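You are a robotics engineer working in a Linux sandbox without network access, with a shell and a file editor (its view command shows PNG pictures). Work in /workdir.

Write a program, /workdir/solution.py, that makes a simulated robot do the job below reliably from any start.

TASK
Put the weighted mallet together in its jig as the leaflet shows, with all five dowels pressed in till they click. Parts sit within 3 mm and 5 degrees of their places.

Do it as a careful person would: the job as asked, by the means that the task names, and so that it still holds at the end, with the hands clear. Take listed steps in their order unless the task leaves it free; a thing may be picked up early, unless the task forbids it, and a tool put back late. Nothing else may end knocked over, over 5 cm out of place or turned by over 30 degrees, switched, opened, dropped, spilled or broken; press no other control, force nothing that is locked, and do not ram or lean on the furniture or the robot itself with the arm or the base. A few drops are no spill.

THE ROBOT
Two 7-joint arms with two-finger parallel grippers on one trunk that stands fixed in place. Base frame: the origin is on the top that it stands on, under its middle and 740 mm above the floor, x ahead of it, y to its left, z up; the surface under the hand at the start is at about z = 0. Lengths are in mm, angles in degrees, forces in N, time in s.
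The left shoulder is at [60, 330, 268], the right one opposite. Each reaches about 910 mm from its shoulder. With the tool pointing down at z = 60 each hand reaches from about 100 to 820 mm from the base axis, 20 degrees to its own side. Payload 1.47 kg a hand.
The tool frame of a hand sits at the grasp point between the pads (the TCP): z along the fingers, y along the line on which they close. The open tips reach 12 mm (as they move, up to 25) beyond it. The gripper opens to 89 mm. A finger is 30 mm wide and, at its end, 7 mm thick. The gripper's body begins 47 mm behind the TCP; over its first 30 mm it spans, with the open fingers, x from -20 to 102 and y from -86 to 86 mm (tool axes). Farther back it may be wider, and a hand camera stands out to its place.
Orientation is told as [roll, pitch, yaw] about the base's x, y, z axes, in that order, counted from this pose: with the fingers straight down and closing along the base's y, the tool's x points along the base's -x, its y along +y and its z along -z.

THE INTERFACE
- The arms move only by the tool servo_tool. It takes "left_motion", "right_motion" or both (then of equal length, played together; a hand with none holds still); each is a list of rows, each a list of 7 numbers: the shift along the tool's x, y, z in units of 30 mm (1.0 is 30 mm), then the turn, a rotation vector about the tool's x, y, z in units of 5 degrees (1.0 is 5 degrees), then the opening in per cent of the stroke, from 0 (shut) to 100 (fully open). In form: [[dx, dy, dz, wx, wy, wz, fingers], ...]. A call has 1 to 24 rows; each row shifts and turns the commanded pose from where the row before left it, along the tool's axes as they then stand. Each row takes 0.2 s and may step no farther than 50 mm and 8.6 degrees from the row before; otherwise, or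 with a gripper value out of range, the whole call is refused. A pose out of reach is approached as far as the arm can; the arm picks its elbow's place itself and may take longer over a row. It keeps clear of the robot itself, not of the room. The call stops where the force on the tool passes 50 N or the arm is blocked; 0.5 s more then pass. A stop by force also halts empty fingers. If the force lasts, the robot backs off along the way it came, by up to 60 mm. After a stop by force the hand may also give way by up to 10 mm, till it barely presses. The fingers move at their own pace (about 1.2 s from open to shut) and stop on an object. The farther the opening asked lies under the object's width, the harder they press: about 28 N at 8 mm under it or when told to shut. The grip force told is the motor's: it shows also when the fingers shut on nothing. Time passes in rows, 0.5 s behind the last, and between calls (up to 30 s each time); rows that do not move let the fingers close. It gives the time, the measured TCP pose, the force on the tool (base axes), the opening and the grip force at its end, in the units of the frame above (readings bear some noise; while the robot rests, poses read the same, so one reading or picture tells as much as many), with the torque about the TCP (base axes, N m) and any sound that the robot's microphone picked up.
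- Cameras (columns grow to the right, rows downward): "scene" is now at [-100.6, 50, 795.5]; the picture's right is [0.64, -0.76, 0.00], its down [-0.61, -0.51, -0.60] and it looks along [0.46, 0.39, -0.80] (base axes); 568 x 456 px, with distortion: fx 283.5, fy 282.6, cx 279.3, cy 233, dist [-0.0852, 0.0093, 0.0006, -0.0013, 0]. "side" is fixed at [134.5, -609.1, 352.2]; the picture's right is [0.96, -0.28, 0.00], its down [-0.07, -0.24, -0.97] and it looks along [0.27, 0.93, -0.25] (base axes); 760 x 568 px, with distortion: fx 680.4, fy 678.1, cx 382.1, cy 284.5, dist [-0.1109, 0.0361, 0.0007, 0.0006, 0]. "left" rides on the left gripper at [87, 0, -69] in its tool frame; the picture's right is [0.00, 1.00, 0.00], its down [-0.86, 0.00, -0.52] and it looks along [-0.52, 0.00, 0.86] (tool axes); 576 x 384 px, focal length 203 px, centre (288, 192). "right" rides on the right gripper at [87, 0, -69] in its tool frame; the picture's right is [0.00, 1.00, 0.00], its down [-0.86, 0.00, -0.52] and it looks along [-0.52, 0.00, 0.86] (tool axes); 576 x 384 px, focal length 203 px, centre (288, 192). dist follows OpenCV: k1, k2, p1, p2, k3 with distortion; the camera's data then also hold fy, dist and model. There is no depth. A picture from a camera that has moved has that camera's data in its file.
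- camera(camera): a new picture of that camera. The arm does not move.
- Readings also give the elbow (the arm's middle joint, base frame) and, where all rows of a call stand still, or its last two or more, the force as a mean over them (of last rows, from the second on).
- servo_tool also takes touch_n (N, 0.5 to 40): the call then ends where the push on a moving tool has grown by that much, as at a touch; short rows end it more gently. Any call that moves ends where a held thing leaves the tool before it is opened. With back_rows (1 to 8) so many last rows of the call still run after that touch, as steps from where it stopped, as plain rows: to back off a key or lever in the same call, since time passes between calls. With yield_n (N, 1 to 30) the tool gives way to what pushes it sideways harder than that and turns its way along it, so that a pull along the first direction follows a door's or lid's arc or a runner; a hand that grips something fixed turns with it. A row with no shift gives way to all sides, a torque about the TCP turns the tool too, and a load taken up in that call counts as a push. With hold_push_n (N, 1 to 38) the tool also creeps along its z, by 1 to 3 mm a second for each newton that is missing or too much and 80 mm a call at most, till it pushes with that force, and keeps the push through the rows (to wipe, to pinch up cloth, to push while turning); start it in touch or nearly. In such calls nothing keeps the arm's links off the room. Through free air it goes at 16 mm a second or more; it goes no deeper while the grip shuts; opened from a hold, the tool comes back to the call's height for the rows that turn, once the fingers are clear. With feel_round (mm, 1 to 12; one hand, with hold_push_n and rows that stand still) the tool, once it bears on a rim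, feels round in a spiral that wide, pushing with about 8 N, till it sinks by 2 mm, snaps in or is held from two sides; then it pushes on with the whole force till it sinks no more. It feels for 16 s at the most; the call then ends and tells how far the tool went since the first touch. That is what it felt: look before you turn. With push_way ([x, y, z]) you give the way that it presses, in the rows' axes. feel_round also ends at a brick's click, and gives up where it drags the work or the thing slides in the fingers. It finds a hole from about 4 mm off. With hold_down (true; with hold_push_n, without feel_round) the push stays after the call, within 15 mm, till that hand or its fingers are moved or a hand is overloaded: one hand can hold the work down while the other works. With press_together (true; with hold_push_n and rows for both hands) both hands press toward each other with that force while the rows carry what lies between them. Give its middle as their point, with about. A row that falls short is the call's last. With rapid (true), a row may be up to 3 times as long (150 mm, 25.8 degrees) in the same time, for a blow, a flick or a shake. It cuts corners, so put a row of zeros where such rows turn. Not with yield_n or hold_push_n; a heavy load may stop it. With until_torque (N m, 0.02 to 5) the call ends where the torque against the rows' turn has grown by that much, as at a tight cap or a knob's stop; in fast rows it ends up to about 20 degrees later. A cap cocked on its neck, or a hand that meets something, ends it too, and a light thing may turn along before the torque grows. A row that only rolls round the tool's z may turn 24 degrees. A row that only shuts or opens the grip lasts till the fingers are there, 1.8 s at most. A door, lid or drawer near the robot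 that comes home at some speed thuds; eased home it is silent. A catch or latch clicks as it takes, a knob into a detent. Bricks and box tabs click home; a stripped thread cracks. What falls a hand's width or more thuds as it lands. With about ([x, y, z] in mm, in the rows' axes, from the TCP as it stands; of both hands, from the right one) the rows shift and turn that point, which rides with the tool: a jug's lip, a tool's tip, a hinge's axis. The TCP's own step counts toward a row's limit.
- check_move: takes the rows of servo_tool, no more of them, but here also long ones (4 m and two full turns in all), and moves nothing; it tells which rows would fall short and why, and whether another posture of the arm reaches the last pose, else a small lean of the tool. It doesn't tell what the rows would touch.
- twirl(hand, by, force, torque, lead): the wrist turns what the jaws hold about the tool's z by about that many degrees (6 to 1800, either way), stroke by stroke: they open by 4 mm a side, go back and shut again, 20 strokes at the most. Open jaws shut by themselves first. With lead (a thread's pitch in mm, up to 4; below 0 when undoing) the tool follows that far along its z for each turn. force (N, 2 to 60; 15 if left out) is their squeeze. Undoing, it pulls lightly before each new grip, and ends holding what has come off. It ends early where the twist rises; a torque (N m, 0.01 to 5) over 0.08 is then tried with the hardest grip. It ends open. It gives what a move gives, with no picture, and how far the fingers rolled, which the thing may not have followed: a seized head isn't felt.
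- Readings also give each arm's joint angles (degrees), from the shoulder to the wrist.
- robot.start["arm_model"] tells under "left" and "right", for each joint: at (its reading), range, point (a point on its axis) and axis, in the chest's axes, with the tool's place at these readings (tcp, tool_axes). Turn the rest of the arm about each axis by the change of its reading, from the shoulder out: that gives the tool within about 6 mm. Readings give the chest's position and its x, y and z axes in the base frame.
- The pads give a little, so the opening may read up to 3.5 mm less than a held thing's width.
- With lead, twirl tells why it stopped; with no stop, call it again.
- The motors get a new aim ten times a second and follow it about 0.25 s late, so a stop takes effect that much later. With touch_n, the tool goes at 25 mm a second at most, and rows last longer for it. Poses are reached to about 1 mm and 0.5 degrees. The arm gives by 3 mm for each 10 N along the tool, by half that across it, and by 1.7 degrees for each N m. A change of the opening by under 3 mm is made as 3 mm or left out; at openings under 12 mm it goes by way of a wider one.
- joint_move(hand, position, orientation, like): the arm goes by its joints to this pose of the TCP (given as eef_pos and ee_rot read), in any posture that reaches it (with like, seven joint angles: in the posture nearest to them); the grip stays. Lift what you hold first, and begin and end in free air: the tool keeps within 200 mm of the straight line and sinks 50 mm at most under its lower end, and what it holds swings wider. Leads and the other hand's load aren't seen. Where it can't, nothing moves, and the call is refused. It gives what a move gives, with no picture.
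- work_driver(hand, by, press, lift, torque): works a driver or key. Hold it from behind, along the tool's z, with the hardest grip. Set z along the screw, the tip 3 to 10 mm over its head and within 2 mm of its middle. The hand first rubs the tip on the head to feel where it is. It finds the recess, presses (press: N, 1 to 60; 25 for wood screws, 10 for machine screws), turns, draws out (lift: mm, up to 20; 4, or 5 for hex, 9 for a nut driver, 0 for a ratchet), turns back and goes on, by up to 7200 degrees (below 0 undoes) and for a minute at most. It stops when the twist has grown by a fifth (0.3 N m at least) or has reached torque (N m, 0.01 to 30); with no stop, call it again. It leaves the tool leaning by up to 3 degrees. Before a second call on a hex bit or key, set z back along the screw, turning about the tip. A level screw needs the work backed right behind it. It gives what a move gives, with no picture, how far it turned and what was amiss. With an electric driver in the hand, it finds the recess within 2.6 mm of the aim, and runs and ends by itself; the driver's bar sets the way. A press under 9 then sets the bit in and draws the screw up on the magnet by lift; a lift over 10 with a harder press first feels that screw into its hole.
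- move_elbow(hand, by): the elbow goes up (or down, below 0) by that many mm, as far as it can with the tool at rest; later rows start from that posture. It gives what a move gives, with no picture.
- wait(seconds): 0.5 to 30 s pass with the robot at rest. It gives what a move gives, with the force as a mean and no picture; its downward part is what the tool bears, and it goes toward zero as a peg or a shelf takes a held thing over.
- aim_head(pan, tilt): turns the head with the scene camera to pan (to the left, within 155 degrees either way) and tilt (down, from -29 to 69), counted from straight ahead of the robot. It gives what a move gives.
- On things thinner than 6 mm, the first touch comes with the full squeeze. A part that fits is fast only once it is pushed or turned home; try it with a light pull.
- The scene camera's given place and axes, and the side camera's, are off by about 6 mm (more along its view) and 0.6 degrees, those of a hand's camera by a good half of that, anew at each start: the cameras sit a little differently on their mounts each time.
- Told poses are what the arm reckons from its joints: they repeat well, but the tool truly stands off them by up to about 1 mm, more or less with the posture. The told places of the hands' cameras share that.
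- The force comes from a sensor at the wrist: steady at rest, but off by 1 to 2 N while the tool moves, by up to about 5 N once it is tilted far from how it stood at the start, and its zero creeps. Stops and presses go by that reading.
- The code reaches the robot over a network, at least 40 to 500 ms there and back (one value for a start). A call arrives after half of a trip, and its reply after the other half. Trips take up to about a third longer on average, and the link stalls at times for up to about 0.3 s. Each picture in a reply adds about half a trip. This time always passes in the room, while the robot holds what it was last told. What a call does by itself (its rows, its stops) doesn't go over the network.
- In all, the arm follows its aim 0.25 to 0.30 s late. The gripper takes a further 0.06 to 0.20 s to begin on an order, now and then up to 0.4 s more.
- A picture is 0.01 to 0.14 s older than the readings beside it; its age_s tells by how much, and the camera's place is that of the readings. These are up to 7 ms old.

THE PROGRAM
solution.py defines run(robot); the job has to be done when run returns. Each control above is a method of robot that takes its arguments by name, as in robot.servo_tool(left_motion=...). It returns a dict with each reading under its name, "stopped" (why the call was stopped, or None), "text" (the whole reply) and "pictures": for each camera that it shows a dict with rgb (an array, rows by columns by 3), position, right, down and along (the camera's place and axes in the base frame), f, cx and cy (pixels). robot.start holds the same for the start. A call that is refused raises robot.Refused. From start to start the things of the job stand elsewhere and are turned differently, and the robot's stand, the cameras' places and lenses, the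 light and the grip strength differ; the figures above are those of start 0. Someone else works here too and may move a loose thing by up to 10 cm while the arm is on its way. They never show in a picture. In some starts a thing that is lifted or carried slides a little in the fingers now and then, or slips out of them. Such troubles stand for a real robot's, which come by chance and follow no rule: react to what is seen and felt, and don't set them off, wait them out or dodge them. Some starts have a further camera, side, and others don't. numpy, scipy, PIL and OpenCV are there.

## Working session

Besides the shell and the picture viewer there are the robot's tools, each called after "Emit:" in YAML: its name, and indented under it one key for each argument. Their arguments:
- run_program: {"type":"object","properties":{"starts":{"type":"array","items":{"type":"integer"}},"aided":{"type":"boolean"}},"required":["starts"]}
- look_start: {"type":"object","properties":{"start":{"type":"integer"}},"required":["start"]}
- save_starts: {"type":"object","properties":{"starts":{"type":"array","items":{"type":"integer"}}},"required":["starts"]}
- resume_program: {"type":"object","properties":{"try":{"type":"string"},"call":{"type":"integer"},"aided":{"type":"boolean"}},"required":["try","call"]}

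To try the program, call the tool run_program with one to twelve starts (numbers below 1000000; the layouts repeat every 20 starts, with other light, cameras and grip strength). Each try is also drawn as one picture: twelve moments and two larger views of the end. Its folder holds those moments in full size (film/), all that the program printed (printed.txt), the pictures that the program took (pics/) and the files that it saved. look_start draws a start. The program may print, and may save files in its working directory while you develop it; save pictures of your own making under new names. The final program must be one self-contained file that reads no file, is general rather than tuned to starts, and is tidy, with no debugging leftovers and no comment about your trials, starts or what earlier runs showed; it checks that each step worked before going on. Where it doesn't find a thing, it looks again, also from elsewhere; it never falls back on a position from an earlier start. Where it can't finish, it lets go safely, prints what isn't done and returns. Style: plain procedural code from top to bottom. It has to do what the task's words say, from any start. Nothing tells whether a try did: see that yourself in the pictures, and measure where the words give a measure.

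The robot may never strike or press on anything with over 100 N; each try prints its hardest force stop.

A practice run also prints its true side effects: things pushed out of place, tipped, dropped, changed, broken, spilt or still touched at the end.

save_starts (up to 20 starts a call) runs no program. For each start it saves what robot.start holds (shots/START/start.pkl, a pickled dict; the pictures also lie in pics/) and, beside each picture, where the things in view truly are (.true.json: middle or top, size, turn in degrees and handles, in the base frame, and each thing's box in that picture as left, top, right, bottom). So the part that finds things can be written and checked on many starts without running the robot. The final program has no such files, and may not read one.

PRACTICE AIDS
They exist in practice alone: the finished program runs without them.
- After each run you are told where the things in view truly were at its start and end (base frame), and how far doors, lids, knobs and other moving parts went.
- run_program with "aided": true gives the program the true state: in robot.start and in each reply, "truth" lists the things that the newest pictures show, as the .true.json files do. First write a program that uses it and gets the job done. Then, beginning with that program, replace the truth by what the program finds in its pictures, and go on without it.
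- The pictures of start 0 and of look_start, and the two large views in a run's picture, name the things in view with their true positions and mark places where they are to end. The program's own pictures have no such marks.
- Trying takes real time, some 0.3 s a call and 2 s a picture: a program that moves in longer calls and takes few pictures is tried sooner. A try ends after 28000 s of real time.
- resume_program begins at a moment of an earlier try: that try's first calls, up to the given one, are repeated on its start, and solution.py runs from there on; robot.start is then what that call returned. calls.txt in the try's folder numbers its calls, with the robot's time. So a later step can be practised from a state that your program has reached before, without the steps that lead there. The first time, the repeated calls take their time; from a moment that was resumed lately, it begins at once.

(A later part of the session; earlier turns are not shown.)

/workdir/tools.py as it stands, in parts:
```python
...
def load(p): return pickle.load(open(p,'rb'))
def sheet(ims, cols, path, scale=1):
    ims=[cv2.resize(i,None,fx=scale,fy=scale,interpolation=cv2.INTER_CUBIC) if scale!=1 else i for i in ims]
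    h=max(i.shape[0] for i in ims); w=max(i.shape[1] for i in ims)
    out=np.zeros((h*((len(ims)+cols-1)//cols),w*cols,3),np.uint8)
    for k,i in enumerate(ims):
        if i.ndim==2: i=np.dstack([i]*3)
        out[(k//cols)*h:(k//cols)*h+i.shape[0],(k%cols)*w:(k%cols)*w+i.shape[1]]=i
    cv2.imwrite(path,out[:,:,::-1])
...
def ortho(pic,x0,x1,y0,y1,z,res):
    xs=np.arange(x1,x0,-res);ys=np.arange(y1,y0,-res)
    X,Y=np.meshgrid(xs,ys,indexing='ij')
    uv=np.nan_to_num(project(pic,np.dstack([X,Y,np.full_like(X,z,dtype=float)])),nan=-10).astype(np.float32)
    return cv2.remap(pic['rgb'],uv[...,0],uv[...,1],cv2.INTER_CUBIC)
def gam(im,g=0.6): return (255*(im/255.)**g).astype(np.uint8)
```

View /workdir/v/a.png

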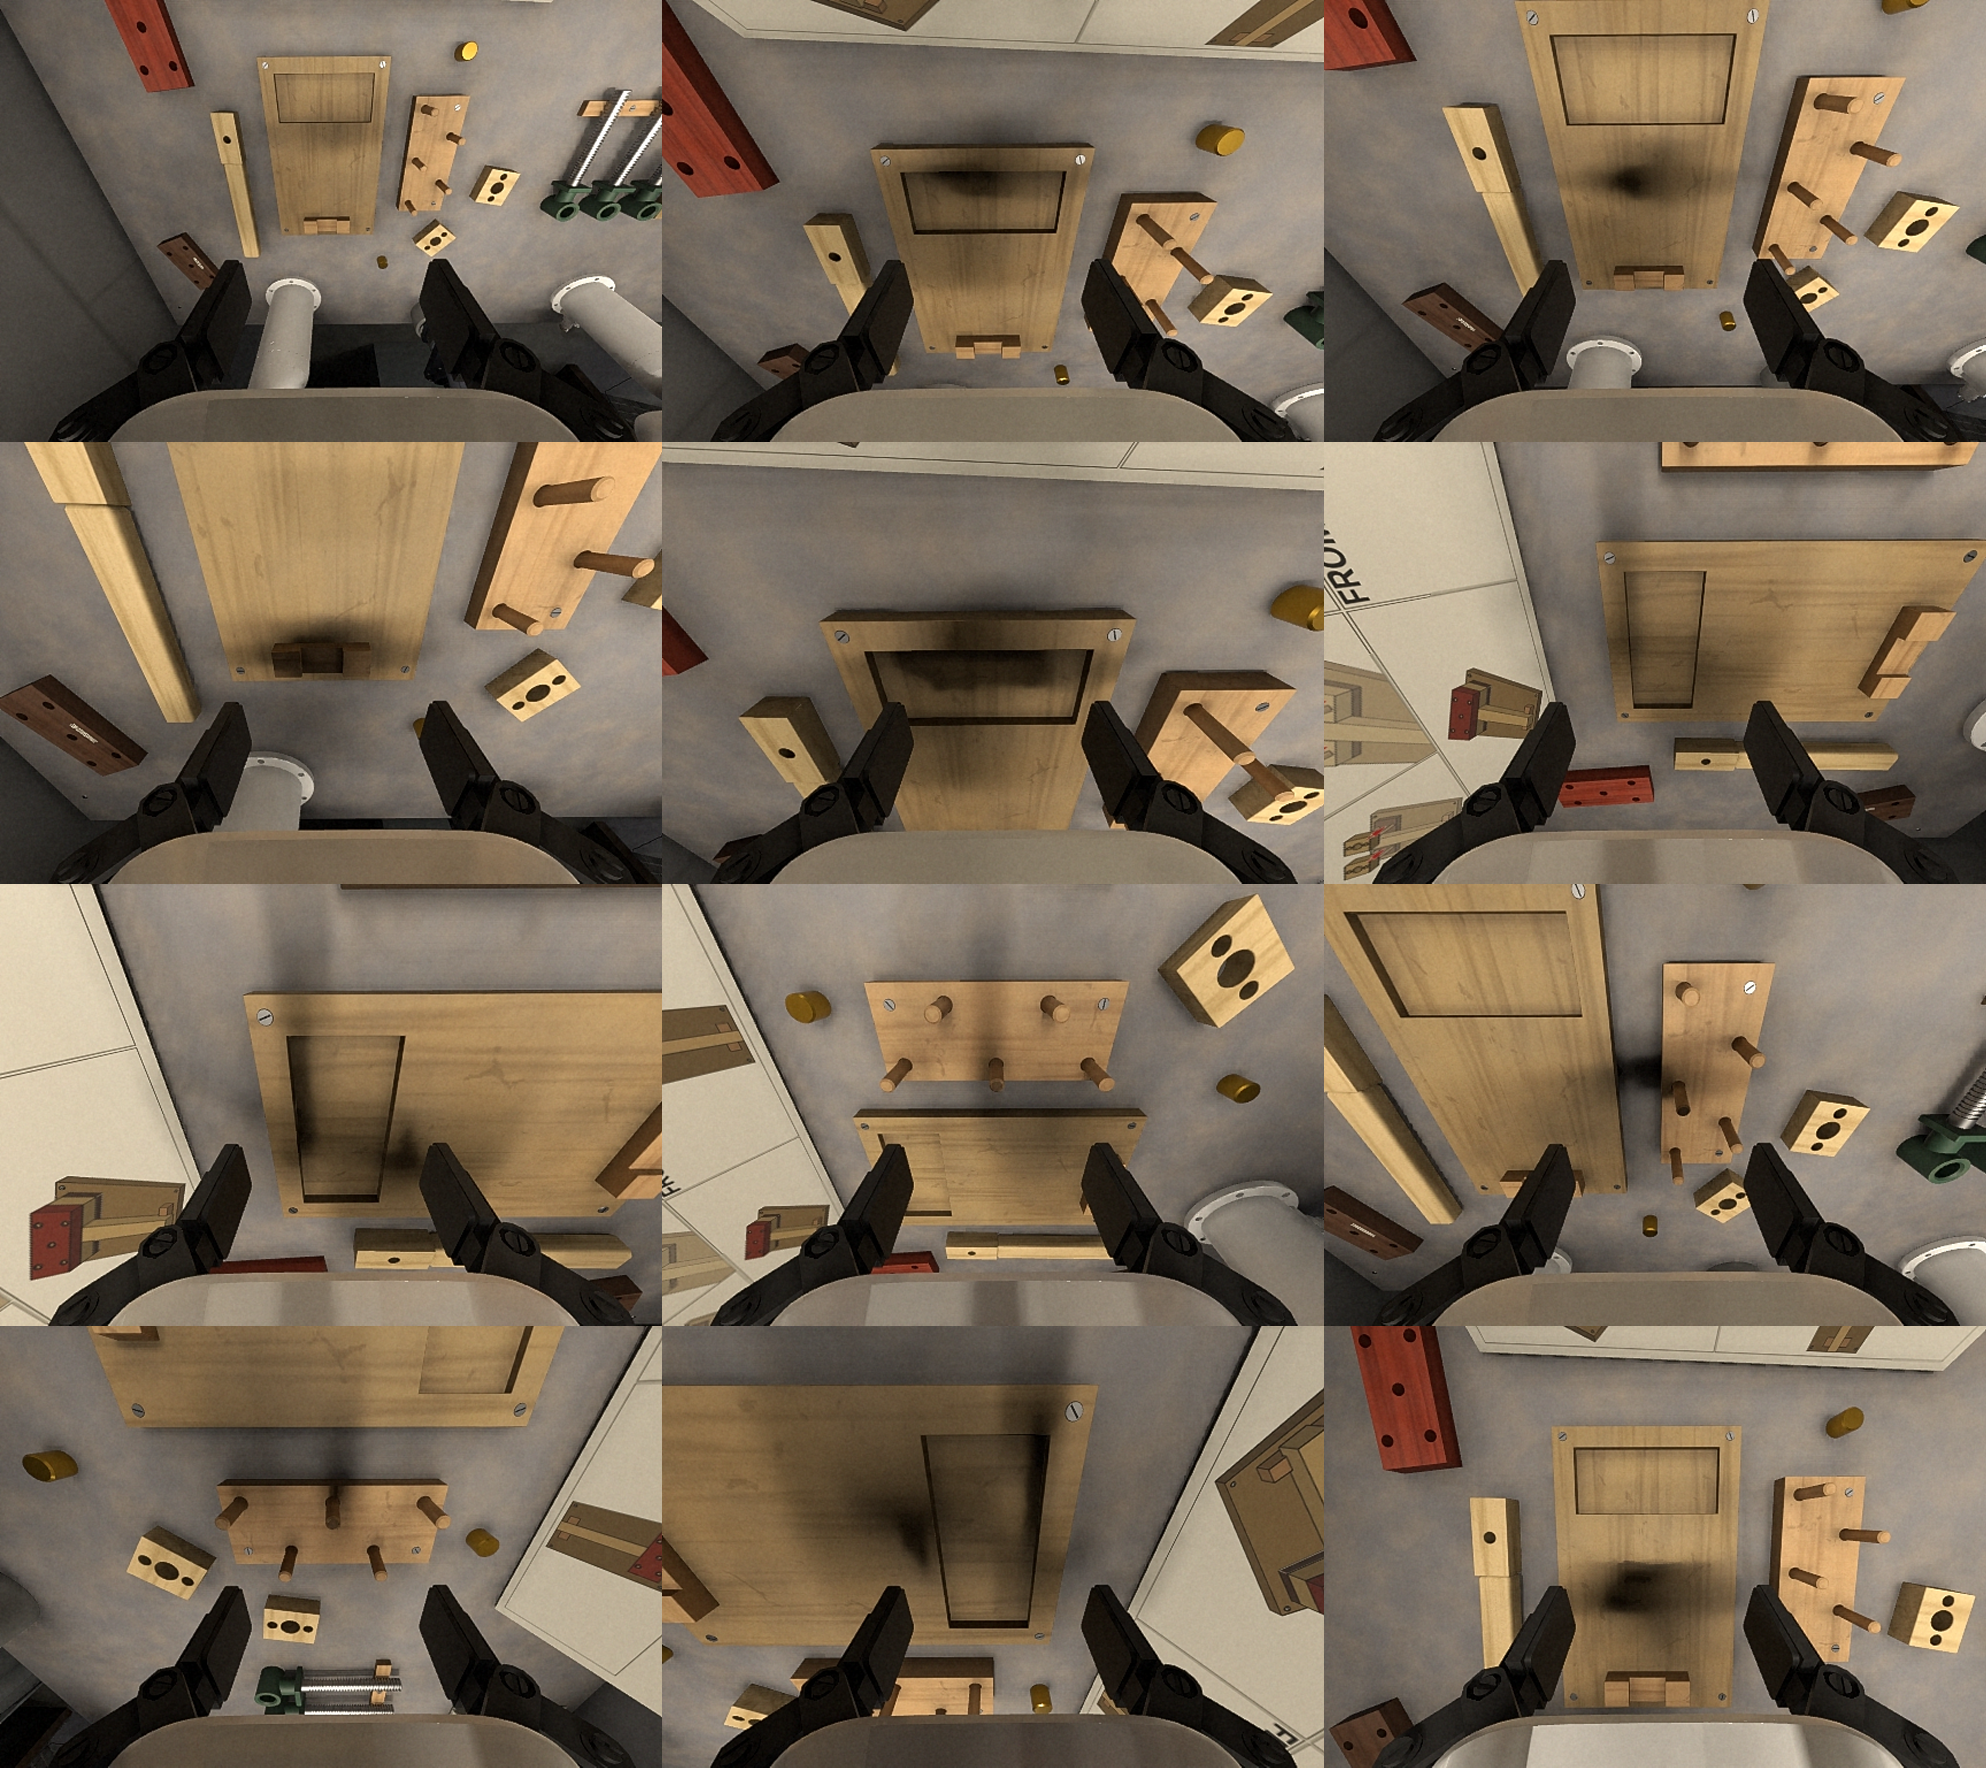

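View /workdir/v/b.png

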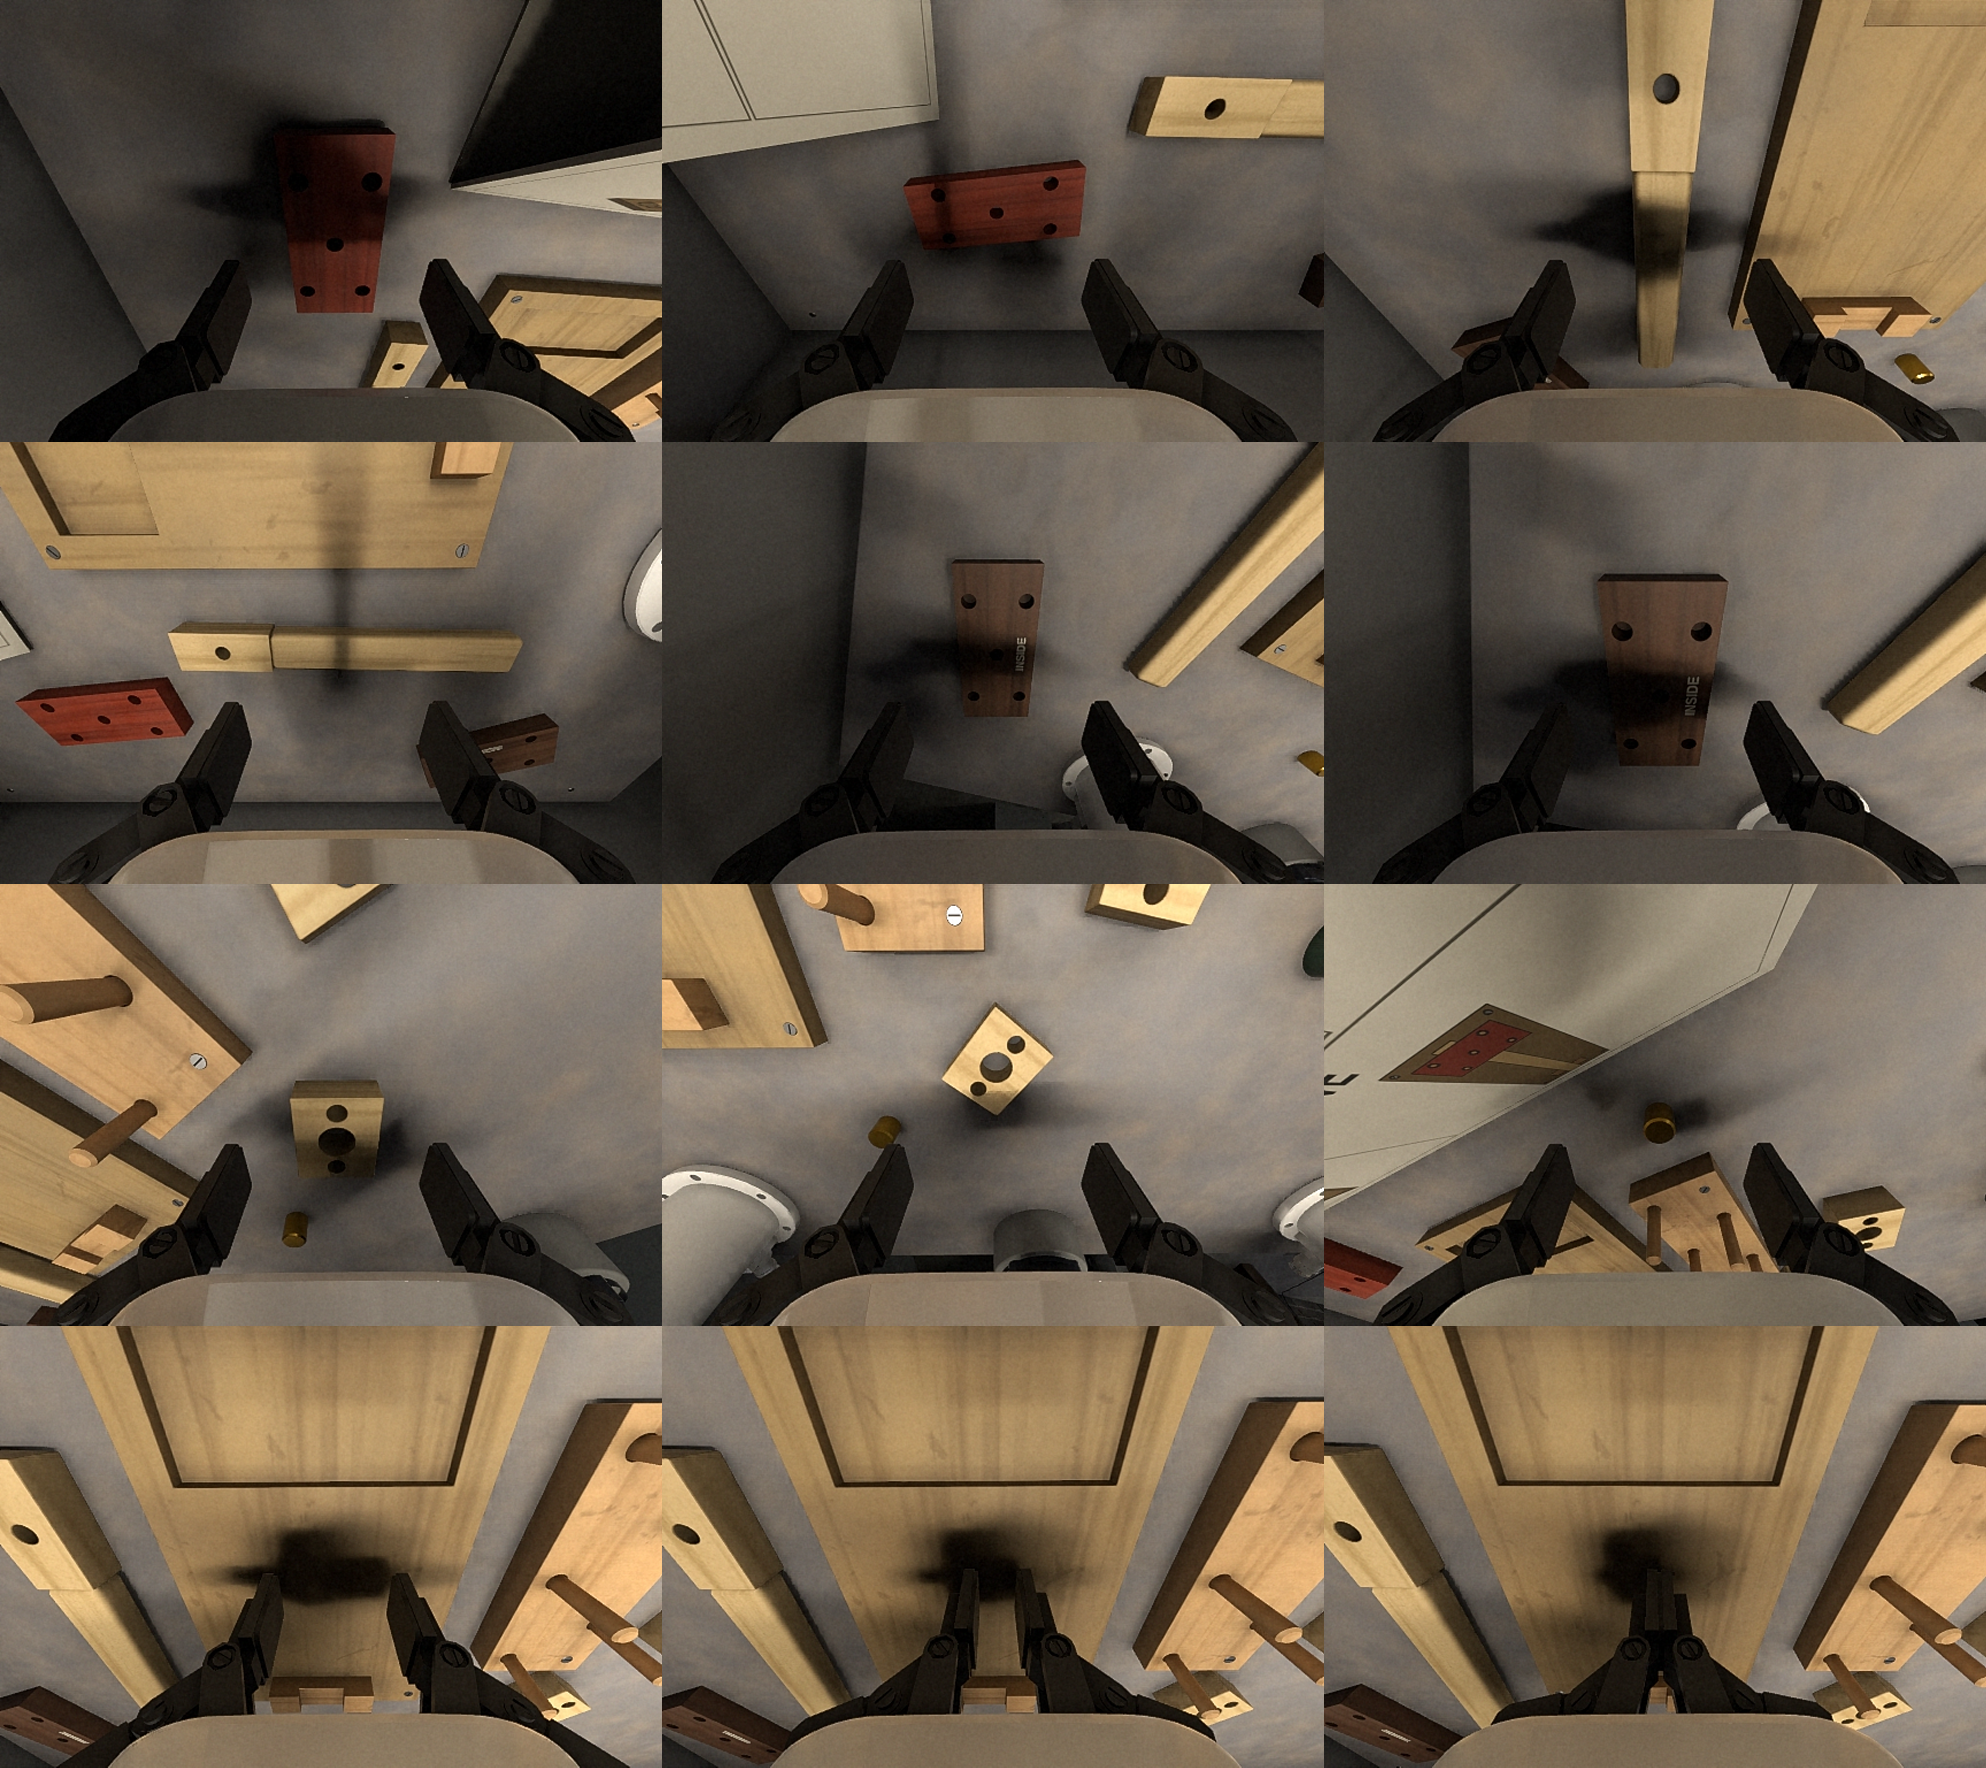

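```bash
cd /workdir; cat >> tools.py <<'EOF'
def gridded(pic,x0,x1,y0,y1,z,res,step=20,g=0.7):
    im=gam(ortho(pic,x0,x1,y0,y1,z,res),g).copy()
    for x in range(int(np.ceil(x0/step))*step,int(x1),step):
        r=int(round((x1-x)/res));cv2.line(im,(0,r),(14,r),(0,0,255),1);cv2.putText(im,str(x),(16,r+4),0,0.4,(0,0,255))
    for y in range(int(np.ceil(y0/step))*step,int(y1),step):
        c=int(round((y1-y)/res));cv2.line(im,(c,0),(c,14),(0,0,255),1);cv2.putText(im,str(y),(c-12,26),0,0.4,(0,0,255))
    return im
EOF
python -c "
from tools import *
d='runs/003_start0/'
P=lambda n: load(d+n+'.pkl')['pic']
sheet([gridded(P('j15'),200,540,20,440,16,0.45),gridded(P('j8'),200,540,20,440,22,0.45),gridded(P('han1'),170,510,200,600,22,0.45),gridded(P('j3'),200,540,20,440,30,0.45)],2,'v/a.png')
"
```

```text
(no output)
```

View /workdir/v/a.png

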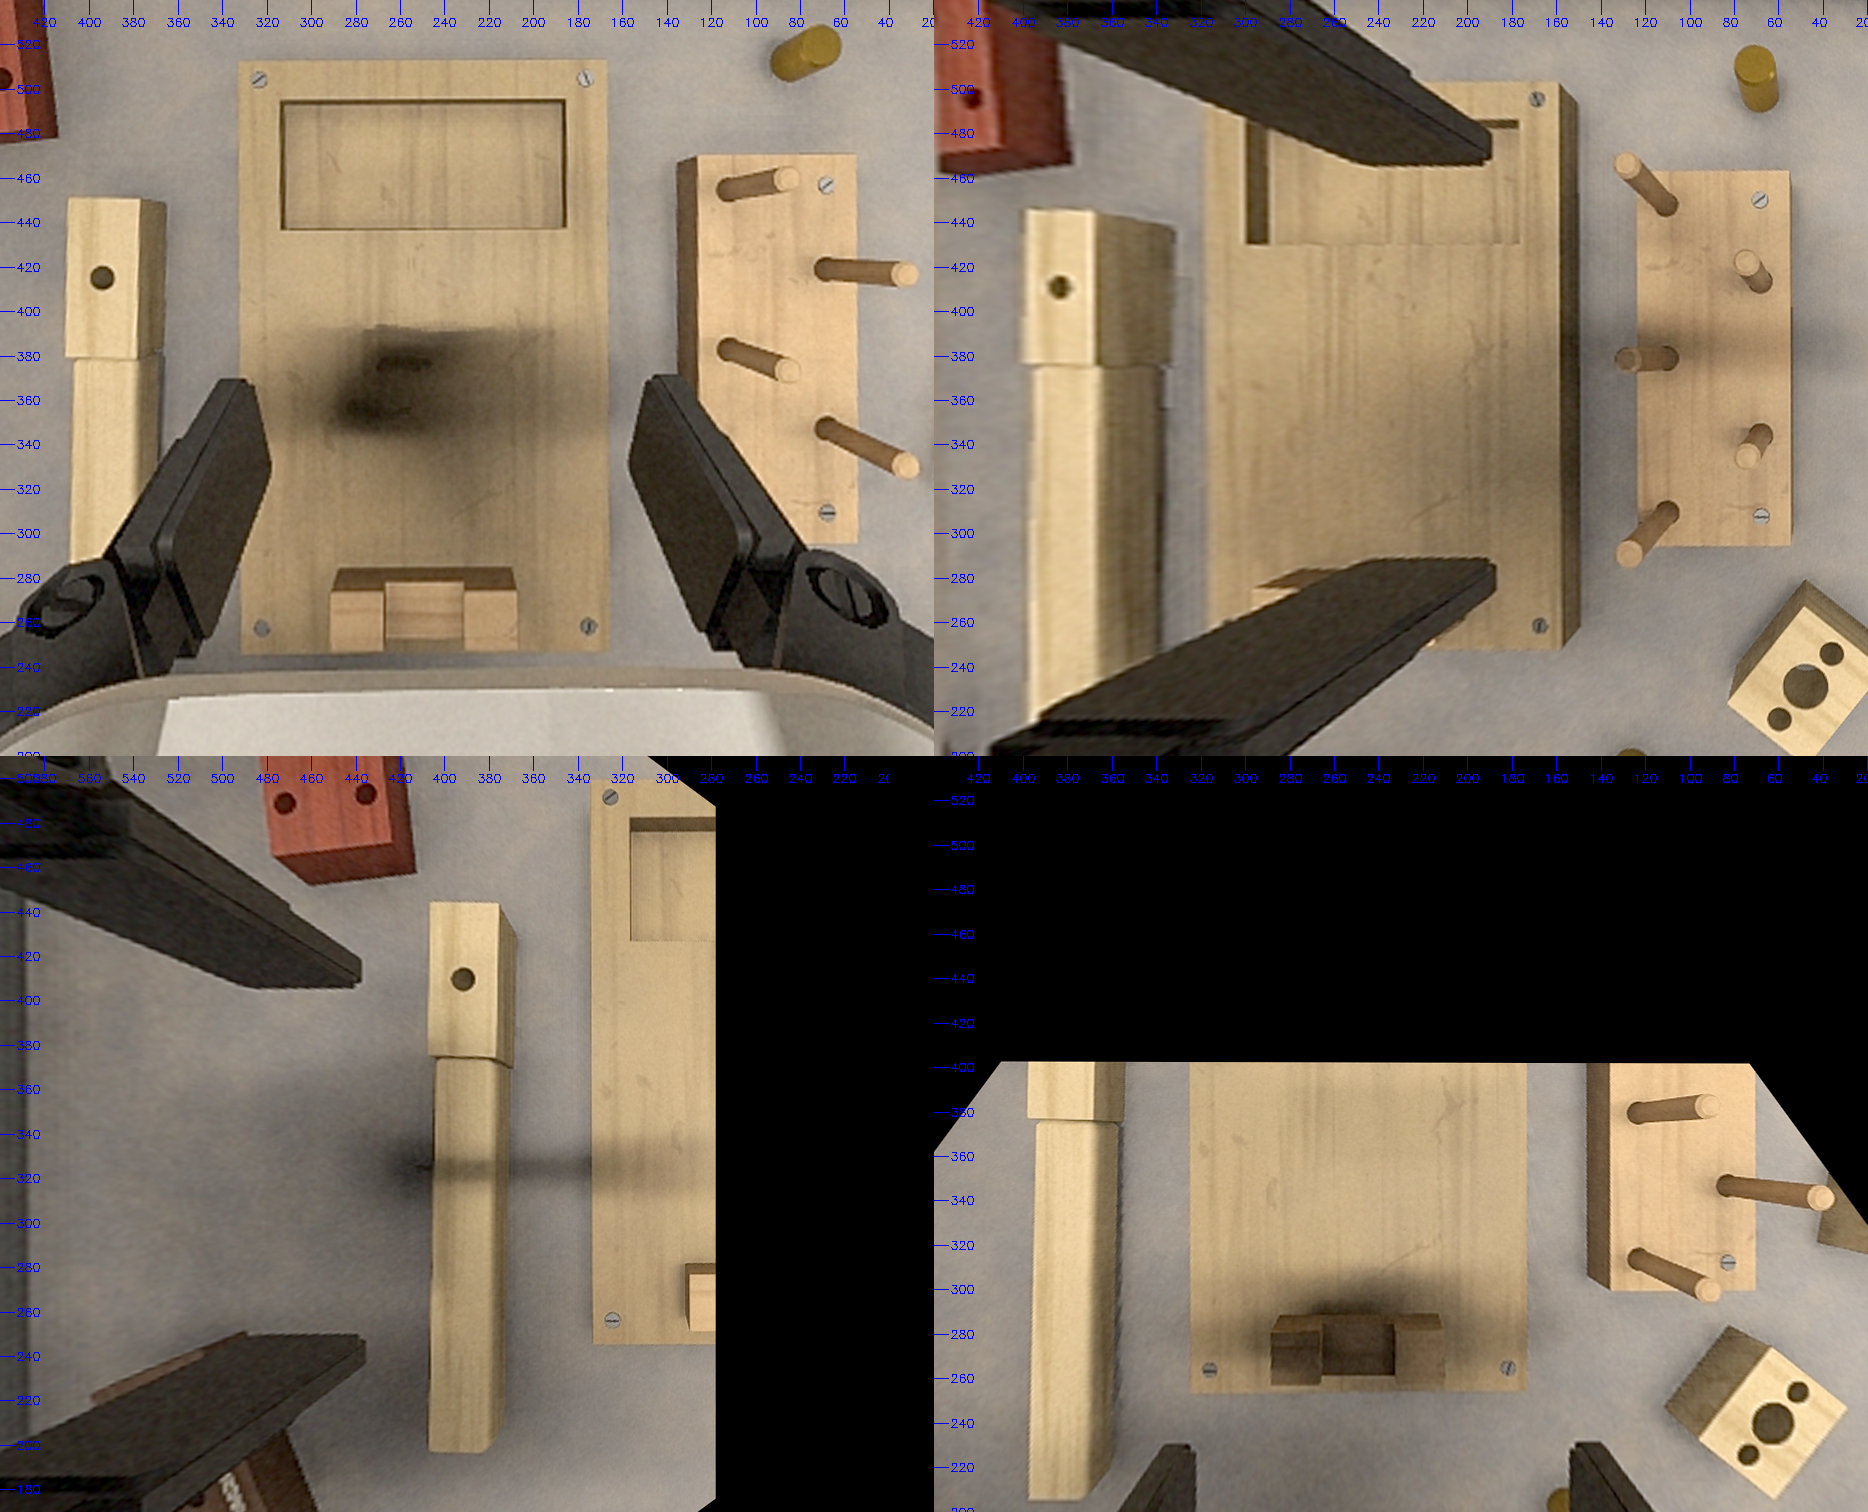

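```bash
cd /workdir; cat > ba.py <<'EOF'
from tools import *
from scipy.spatial.transform import Rotation as Rot
from scipy.optimize import least_squares
np.set_printoptions(precision=2,suppress=True,linewidth=200)
def cam_of(pic,m,extra=None):
    C=np.array([pic['right'],pic['down'],pic['along']]).T
    u,_,vt=np.linalg.svd(C);C=u@vt
    p=np.array(pic['position'])+C@m[:3];C=C@Rot.from_rotvec(np.radians(m[3:6])).as_matrix()
    if extra is not None:
        p=p+extra[:3];C=Rot.from_rotvec(np.radians(extra[3:6])).as_matrix()@C
    return p,C
def proj(cam,P,f=202.6,k1=0):
    d=(P-cam[0])@cam[1];z=np.maximum(d[:,2:],1)
    x=d[:,:2]/z;x=x*(1+k1*(x*x).sum(1,keepdims=True))
    return x*f+[287.5,191.5]
def seg(a,b,n):
    a=np.array(a,float);b=np.array(b,float);t=((np.arange(n)+1.)/(n+1))[:,None]
    d=(b-a)/np.linalg.norm(b-a)
    return np.hstack([a+(b-a)*t,np.tile(d,(n,1))])
def circ(c,r,n=16):
    t=np.arange(n)*2*np.pi/n
    return np.c_[c[0]+r*np.cos(t),c[1]+r*np.sin(t),np.full(n,c[2]),-np.sin(t),np.cos(t),0*t]
def rect(x0,x1,y0,y1,z,nx,ny):
    return np.vstack([seg((x0,y0,z),(x1,y0,z),nx),seg((x1,y0,z),(x1,y1,z),ny),seg((x1,y1,z),(x0,y1,z),nx),seg((x0,y1,z),(x0,y0,z),ny)])
def place(E,x,y,yaw):
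    R=Rot.from_euler('z',yaw,degrees=True).as_matrix()
    return np.hstack([E[:,:3]@R.T+[x,y,0],E[:,3:]@R.T])
GM=np.ones((384,576),np.uint8)
for s in (1,-1):
    cv2.fillPoly(GM,[np.array([(288+s*a,b) for a,b in [(0,330),(95,330),(62,250),(78,218),(102,218),(175,290),(270,370),(270,384),(0,384)]])],0)
def find(img,uv,nrm,w):
    s=np.arange(-w-1,w+1.01,0.5);tan=nrm[:,::-1]*[1,-1]
    pr=0
    for t in (-1,0,1):
        q=(uv[:,None]+s[None,:,None]*nrm[:,None]+t*tan[:,None]).astype(np.float32)
        pr=pr+cv2.remap(img,q[...,0],q[...,1],cv2.INTER_CUBIC,borderMode=cv2.BORDER_REPLICATE)/3
    g=np.linalg.norm(pr[:,2:]-pr[:,:-2],axis=2);s=s[1:-1]
    pk=(g[:,1:-1]>g[:,2:])&(g[:,1:-1]>=g[:,:-2])
    sc=pk*g[:,1:-1]*np.exp(-0.5*(s[1:-1]/w)**2)
    k=sc.argmax(1)+1;i=np.arange(len(uv))
    a,b,c=g[i,k-1],g[i,k],g[i,k+1]
    off=s[k]+0.25*(a-c)/np.minimum(a-2*b+c,-1e-6)
    return off,np.where(sc.max(1)>0,b,0)
def bundle(pics,model,P0,free,ws=(8,6,4,3,2,2,1.5),perview=False,show=None,gm=GM):
    P=dict(P0);imgs=[cv2.GaussianBlur(p['rgb'].astype(np.float32),(0,0),0.6) for p in pics]
    EX=np.zeros((len(pics),6))
    def cams(P,EX): return [cam_of(p,np.array([P['m%d'%i] for i in range(6)]),EX[k]) for k,p in enumerate(pics)]
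    for w in ws:
        E=model(P);obs=[]
        for cam,img in zip(cams(P,EX),imgs):
            uv=proj(cam,E[:,:3],P['f'],P['k1']);t=proj(cam,E[:,:3]+0.1*E[:,3:6],P['f'],P['k1'])-uv
            t/=np.linalg.norm(t,axis=1,keepdims=True)+1e-12;n=t[:,::-1]*[1,-1]
            d=(E[:,:3]-cam[0])
            ok=(uv[:,0]>5)&(uv[:,0]<570)&(uv[:,1]>5)&(uv[:,1]<378)&((d@cam[1])[:,2]>20)&(np.linalg.norm(d,axis=1)<400)
            if E.shape[1]>6: ok&=(-(d*E[:,6:9]).sum(1)>=0.15*np.linalg.norm(d,axis=1)*np.linalg.norm(E[:,6:9],axis=1))
            ok[ok]&=gm[uv[ok,1].astype(int),uv[ok,0].astype(int)]>0
            idx=np.nonzero(ok)[0]
            if len(idx)==0: obs.append((idx,uv[idx],n[idx]));continue
            off,st=find(img,uv[idx],n[idx],w);g=st>9
            idx=idx[g];obs.append((idx,uv[idx]+off[g,None]*n[idx],n[idx]))
        def unpack(v):
            Q=dict(P);Q.update(zip(free,v))
            return Q,(v[len(free):].reshape(-1,6) if perview and w<=3 else EX)
        def res(v):
            Q,X=unpack(v);E=model(Q)
            r=[((proj(c,E[i,:3],Q['f'],Q['k1'])-u)*n).sum(1) for c,(i,u,n) in zip(cams(Q,X),obs)]
            return np.concatenate(r+[(X/[1,1,1,.2,.2,.2]).ravel()*0.3])
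        v=np.array([P[k] for k in free],float)
        if perview and w<=3: v=np.r_[v,EX.ravel()]
        s=least_squares(res,v,loss='cauchy',f_scale=max(0.3,w/5),max_nfev=8,x_scale='jac')
        P,EX=unpack(s.x);print(w,len(s.fun),np.median(np.abs(s.fun)))
    print({k:round(float(P[k]),3) for k in free})
    if perview: print(EX)
    if show:
        ims=[];E=model(P)
        for p,c,(i,u,n) in list(zip(pics,cams(P,EX),obs)):
            im=cv2.resize(gam(p['rgb'],0.7),None,fx=2,fy=2,interpolation=cv2.INTER_CUBIC)
            uv=proj(c,E[i,:3],P['f'],P['k1']);r=np.abs(((uv-u)*n).sum(1))
            for a,b in zip(uv,r): cv2.circle(im,(int((a[0]*2+.5)*16),int((a[1]*2+.5)*16)),20,(0,255,0) if b<0.4 else (255,0,0),-1,cv2.LINE_AA,4)
            ims.append(im)
        sheet([ims[k] for k in show],2,'v/a.png',0.85)
    return P
def N(E,n=(0,0,0)): return np.hstack([E,np.tile(n,(len(E),1))])
def jig_model(P):
    g=lambda k:P[k];z=g('jz');E=[]
    x0,x1,w=g('jx0'),g('jx1'),g('jw');px,py=g('px'),g('py')
    E+=[N(rect(x0,x1,-w,w,z,30,20)),N(rect(-px,px,-py,py,z,10,20))]
    for s in (1,-1):
        E+=[N(seg((x0,s*w,0),(x1,s*w,0),20),(0,s,0)),N(seg((s*px,-py,g('pz')),(s*px,py,g('pz')),12),(-s,0,0)),N(seg((-px,s*py,g('pz')),(px,s*py,g('pz')),8),(0,-s,0))]
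        E+=[N(rect(g('rx0'),g('rx1'),s*g('ry0'),s*g('ry1'),g('rz'),4,4))]
        for x in (g('sx0'),g('sx1')): E+=[N(circ((x,s*g('sy'),z+g('sz')),g('sr'),10))]
    for x in (g('rx0'),g('rx1')): E+=[N(seg((x,-12,g('rz0')),(x,12,g('rz0')),5))]
    E+=[N(seg((x1,-w,0),(x1,w,0),15),(1,0,0))]
    E+=[N(rect(g('kx')-g('kl'),g('kx')+g('kl'),g('ky')-g('kw'),g('ky')+g('kw'),g('kz'),20,10))]
    for i in range(5): E+=[N(circ((g('kx')-72+36*i,g('ky')+(22 if i%2==0 else -22),g('dz')),g('dr'),10))]
    E=np.vstack(E);R=Rot.from_euler('z',P['yaw'],degrees=True).as_matrix()
    return np.hstack([E[:,:3]@R.T+[P['x'],P['y'],0],E[:,3:6]@R.T,E[:,6:]@R.T])
if __name__=='__main__':
    d='runs/003_start0/'
    pics=[load(d+f'j{k}.pkl')['pic'] for k in range(1,17)]
    P=dict(f=202.6,k1=0,m0=0,m1=0,m2=0,m3=0,m4=0,m5=0,x=464,y=250,yaw=0,jz=16,jx0=-222,jx1=48,jw=85,px=30,py=66,pz=9,rx0=-208,rx1=-182,ry0=17,ry1=41,rz=36,rz0=28,sx0=-212,sx1=39,sy=75,sz=0.3,sr=4,kx=-84,ky=-160,kl=87,kw=36,kz=20,dz=58,dr=4.3)
    P=bundle(pics,jig_model,P,['m0','m1','m2','m3','m4','m5','x','y','jx0','jx1','jw','kx','ky'],ws=(10,8,6,4))
    P=bundle(pics,jig_model,P,[k for k in P if k not in('f','k1','jz')],ws=(5,4,3,2,2),show=[0,2,7,14])
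    pickle.dump(P,open('P0.pkl','wb'))
EOF
time python ba.py
```

```text
10 3996 0.4545734799774583
8 4172 0.4058642453594743
6 4166 0.3723584933492956
4 4138 0.33372442072955366
{'m0': -2.243, 'm1': 2.398, 'm2': -4.362, 'm3': 0.017, 'm4': 0.071, 'm5': 0.297, 'x': 464.82, 'y': 250.92, 'jx0': -224.678, 'jx1': 47.914, 'jw': 84.644, 'kx': -84.281, 'ky': -159.815}
5 4154 0.2230559196087065
4 4153 0.20147997198671447
3 4141 0.1893570363895994
2 4134 0.18027305417771827
2 4132 0.17900366114985128
{'m0': -2.211, 'm1': 2.255, 'm2': -4.291, 'm3': -0.001, 'm4': 0.065, 'm5': 0.31, 'x': 464.918, 'y': 250.881, 'yaw': -0.029, 'jx0': -224.715, 'jx1': 47.798, 'jw': 84.648, 'px': 29.937, 'py': 65.934, 'pz': 8.089, 'rx0': -209.64, 'rx1': -184.853, 'ry0': 17.4, 'ry1': 39.729, 'rz': 32.117, 'rz0': 26.143, 'sx0': -212.852, 'sx1': 39.001, 'sy': 74.981, 'sz': 0.381, 'sr': 3.679, 'kx': -84.854, 'ky': -159.847, 'kl': 87.791, 'kw': 35.855, 'kz': 20.094, 'dz': 56.424, 'dr': 4.896}
real	0m7.850s
user	0m10.037s
sys	0m1.548s
```

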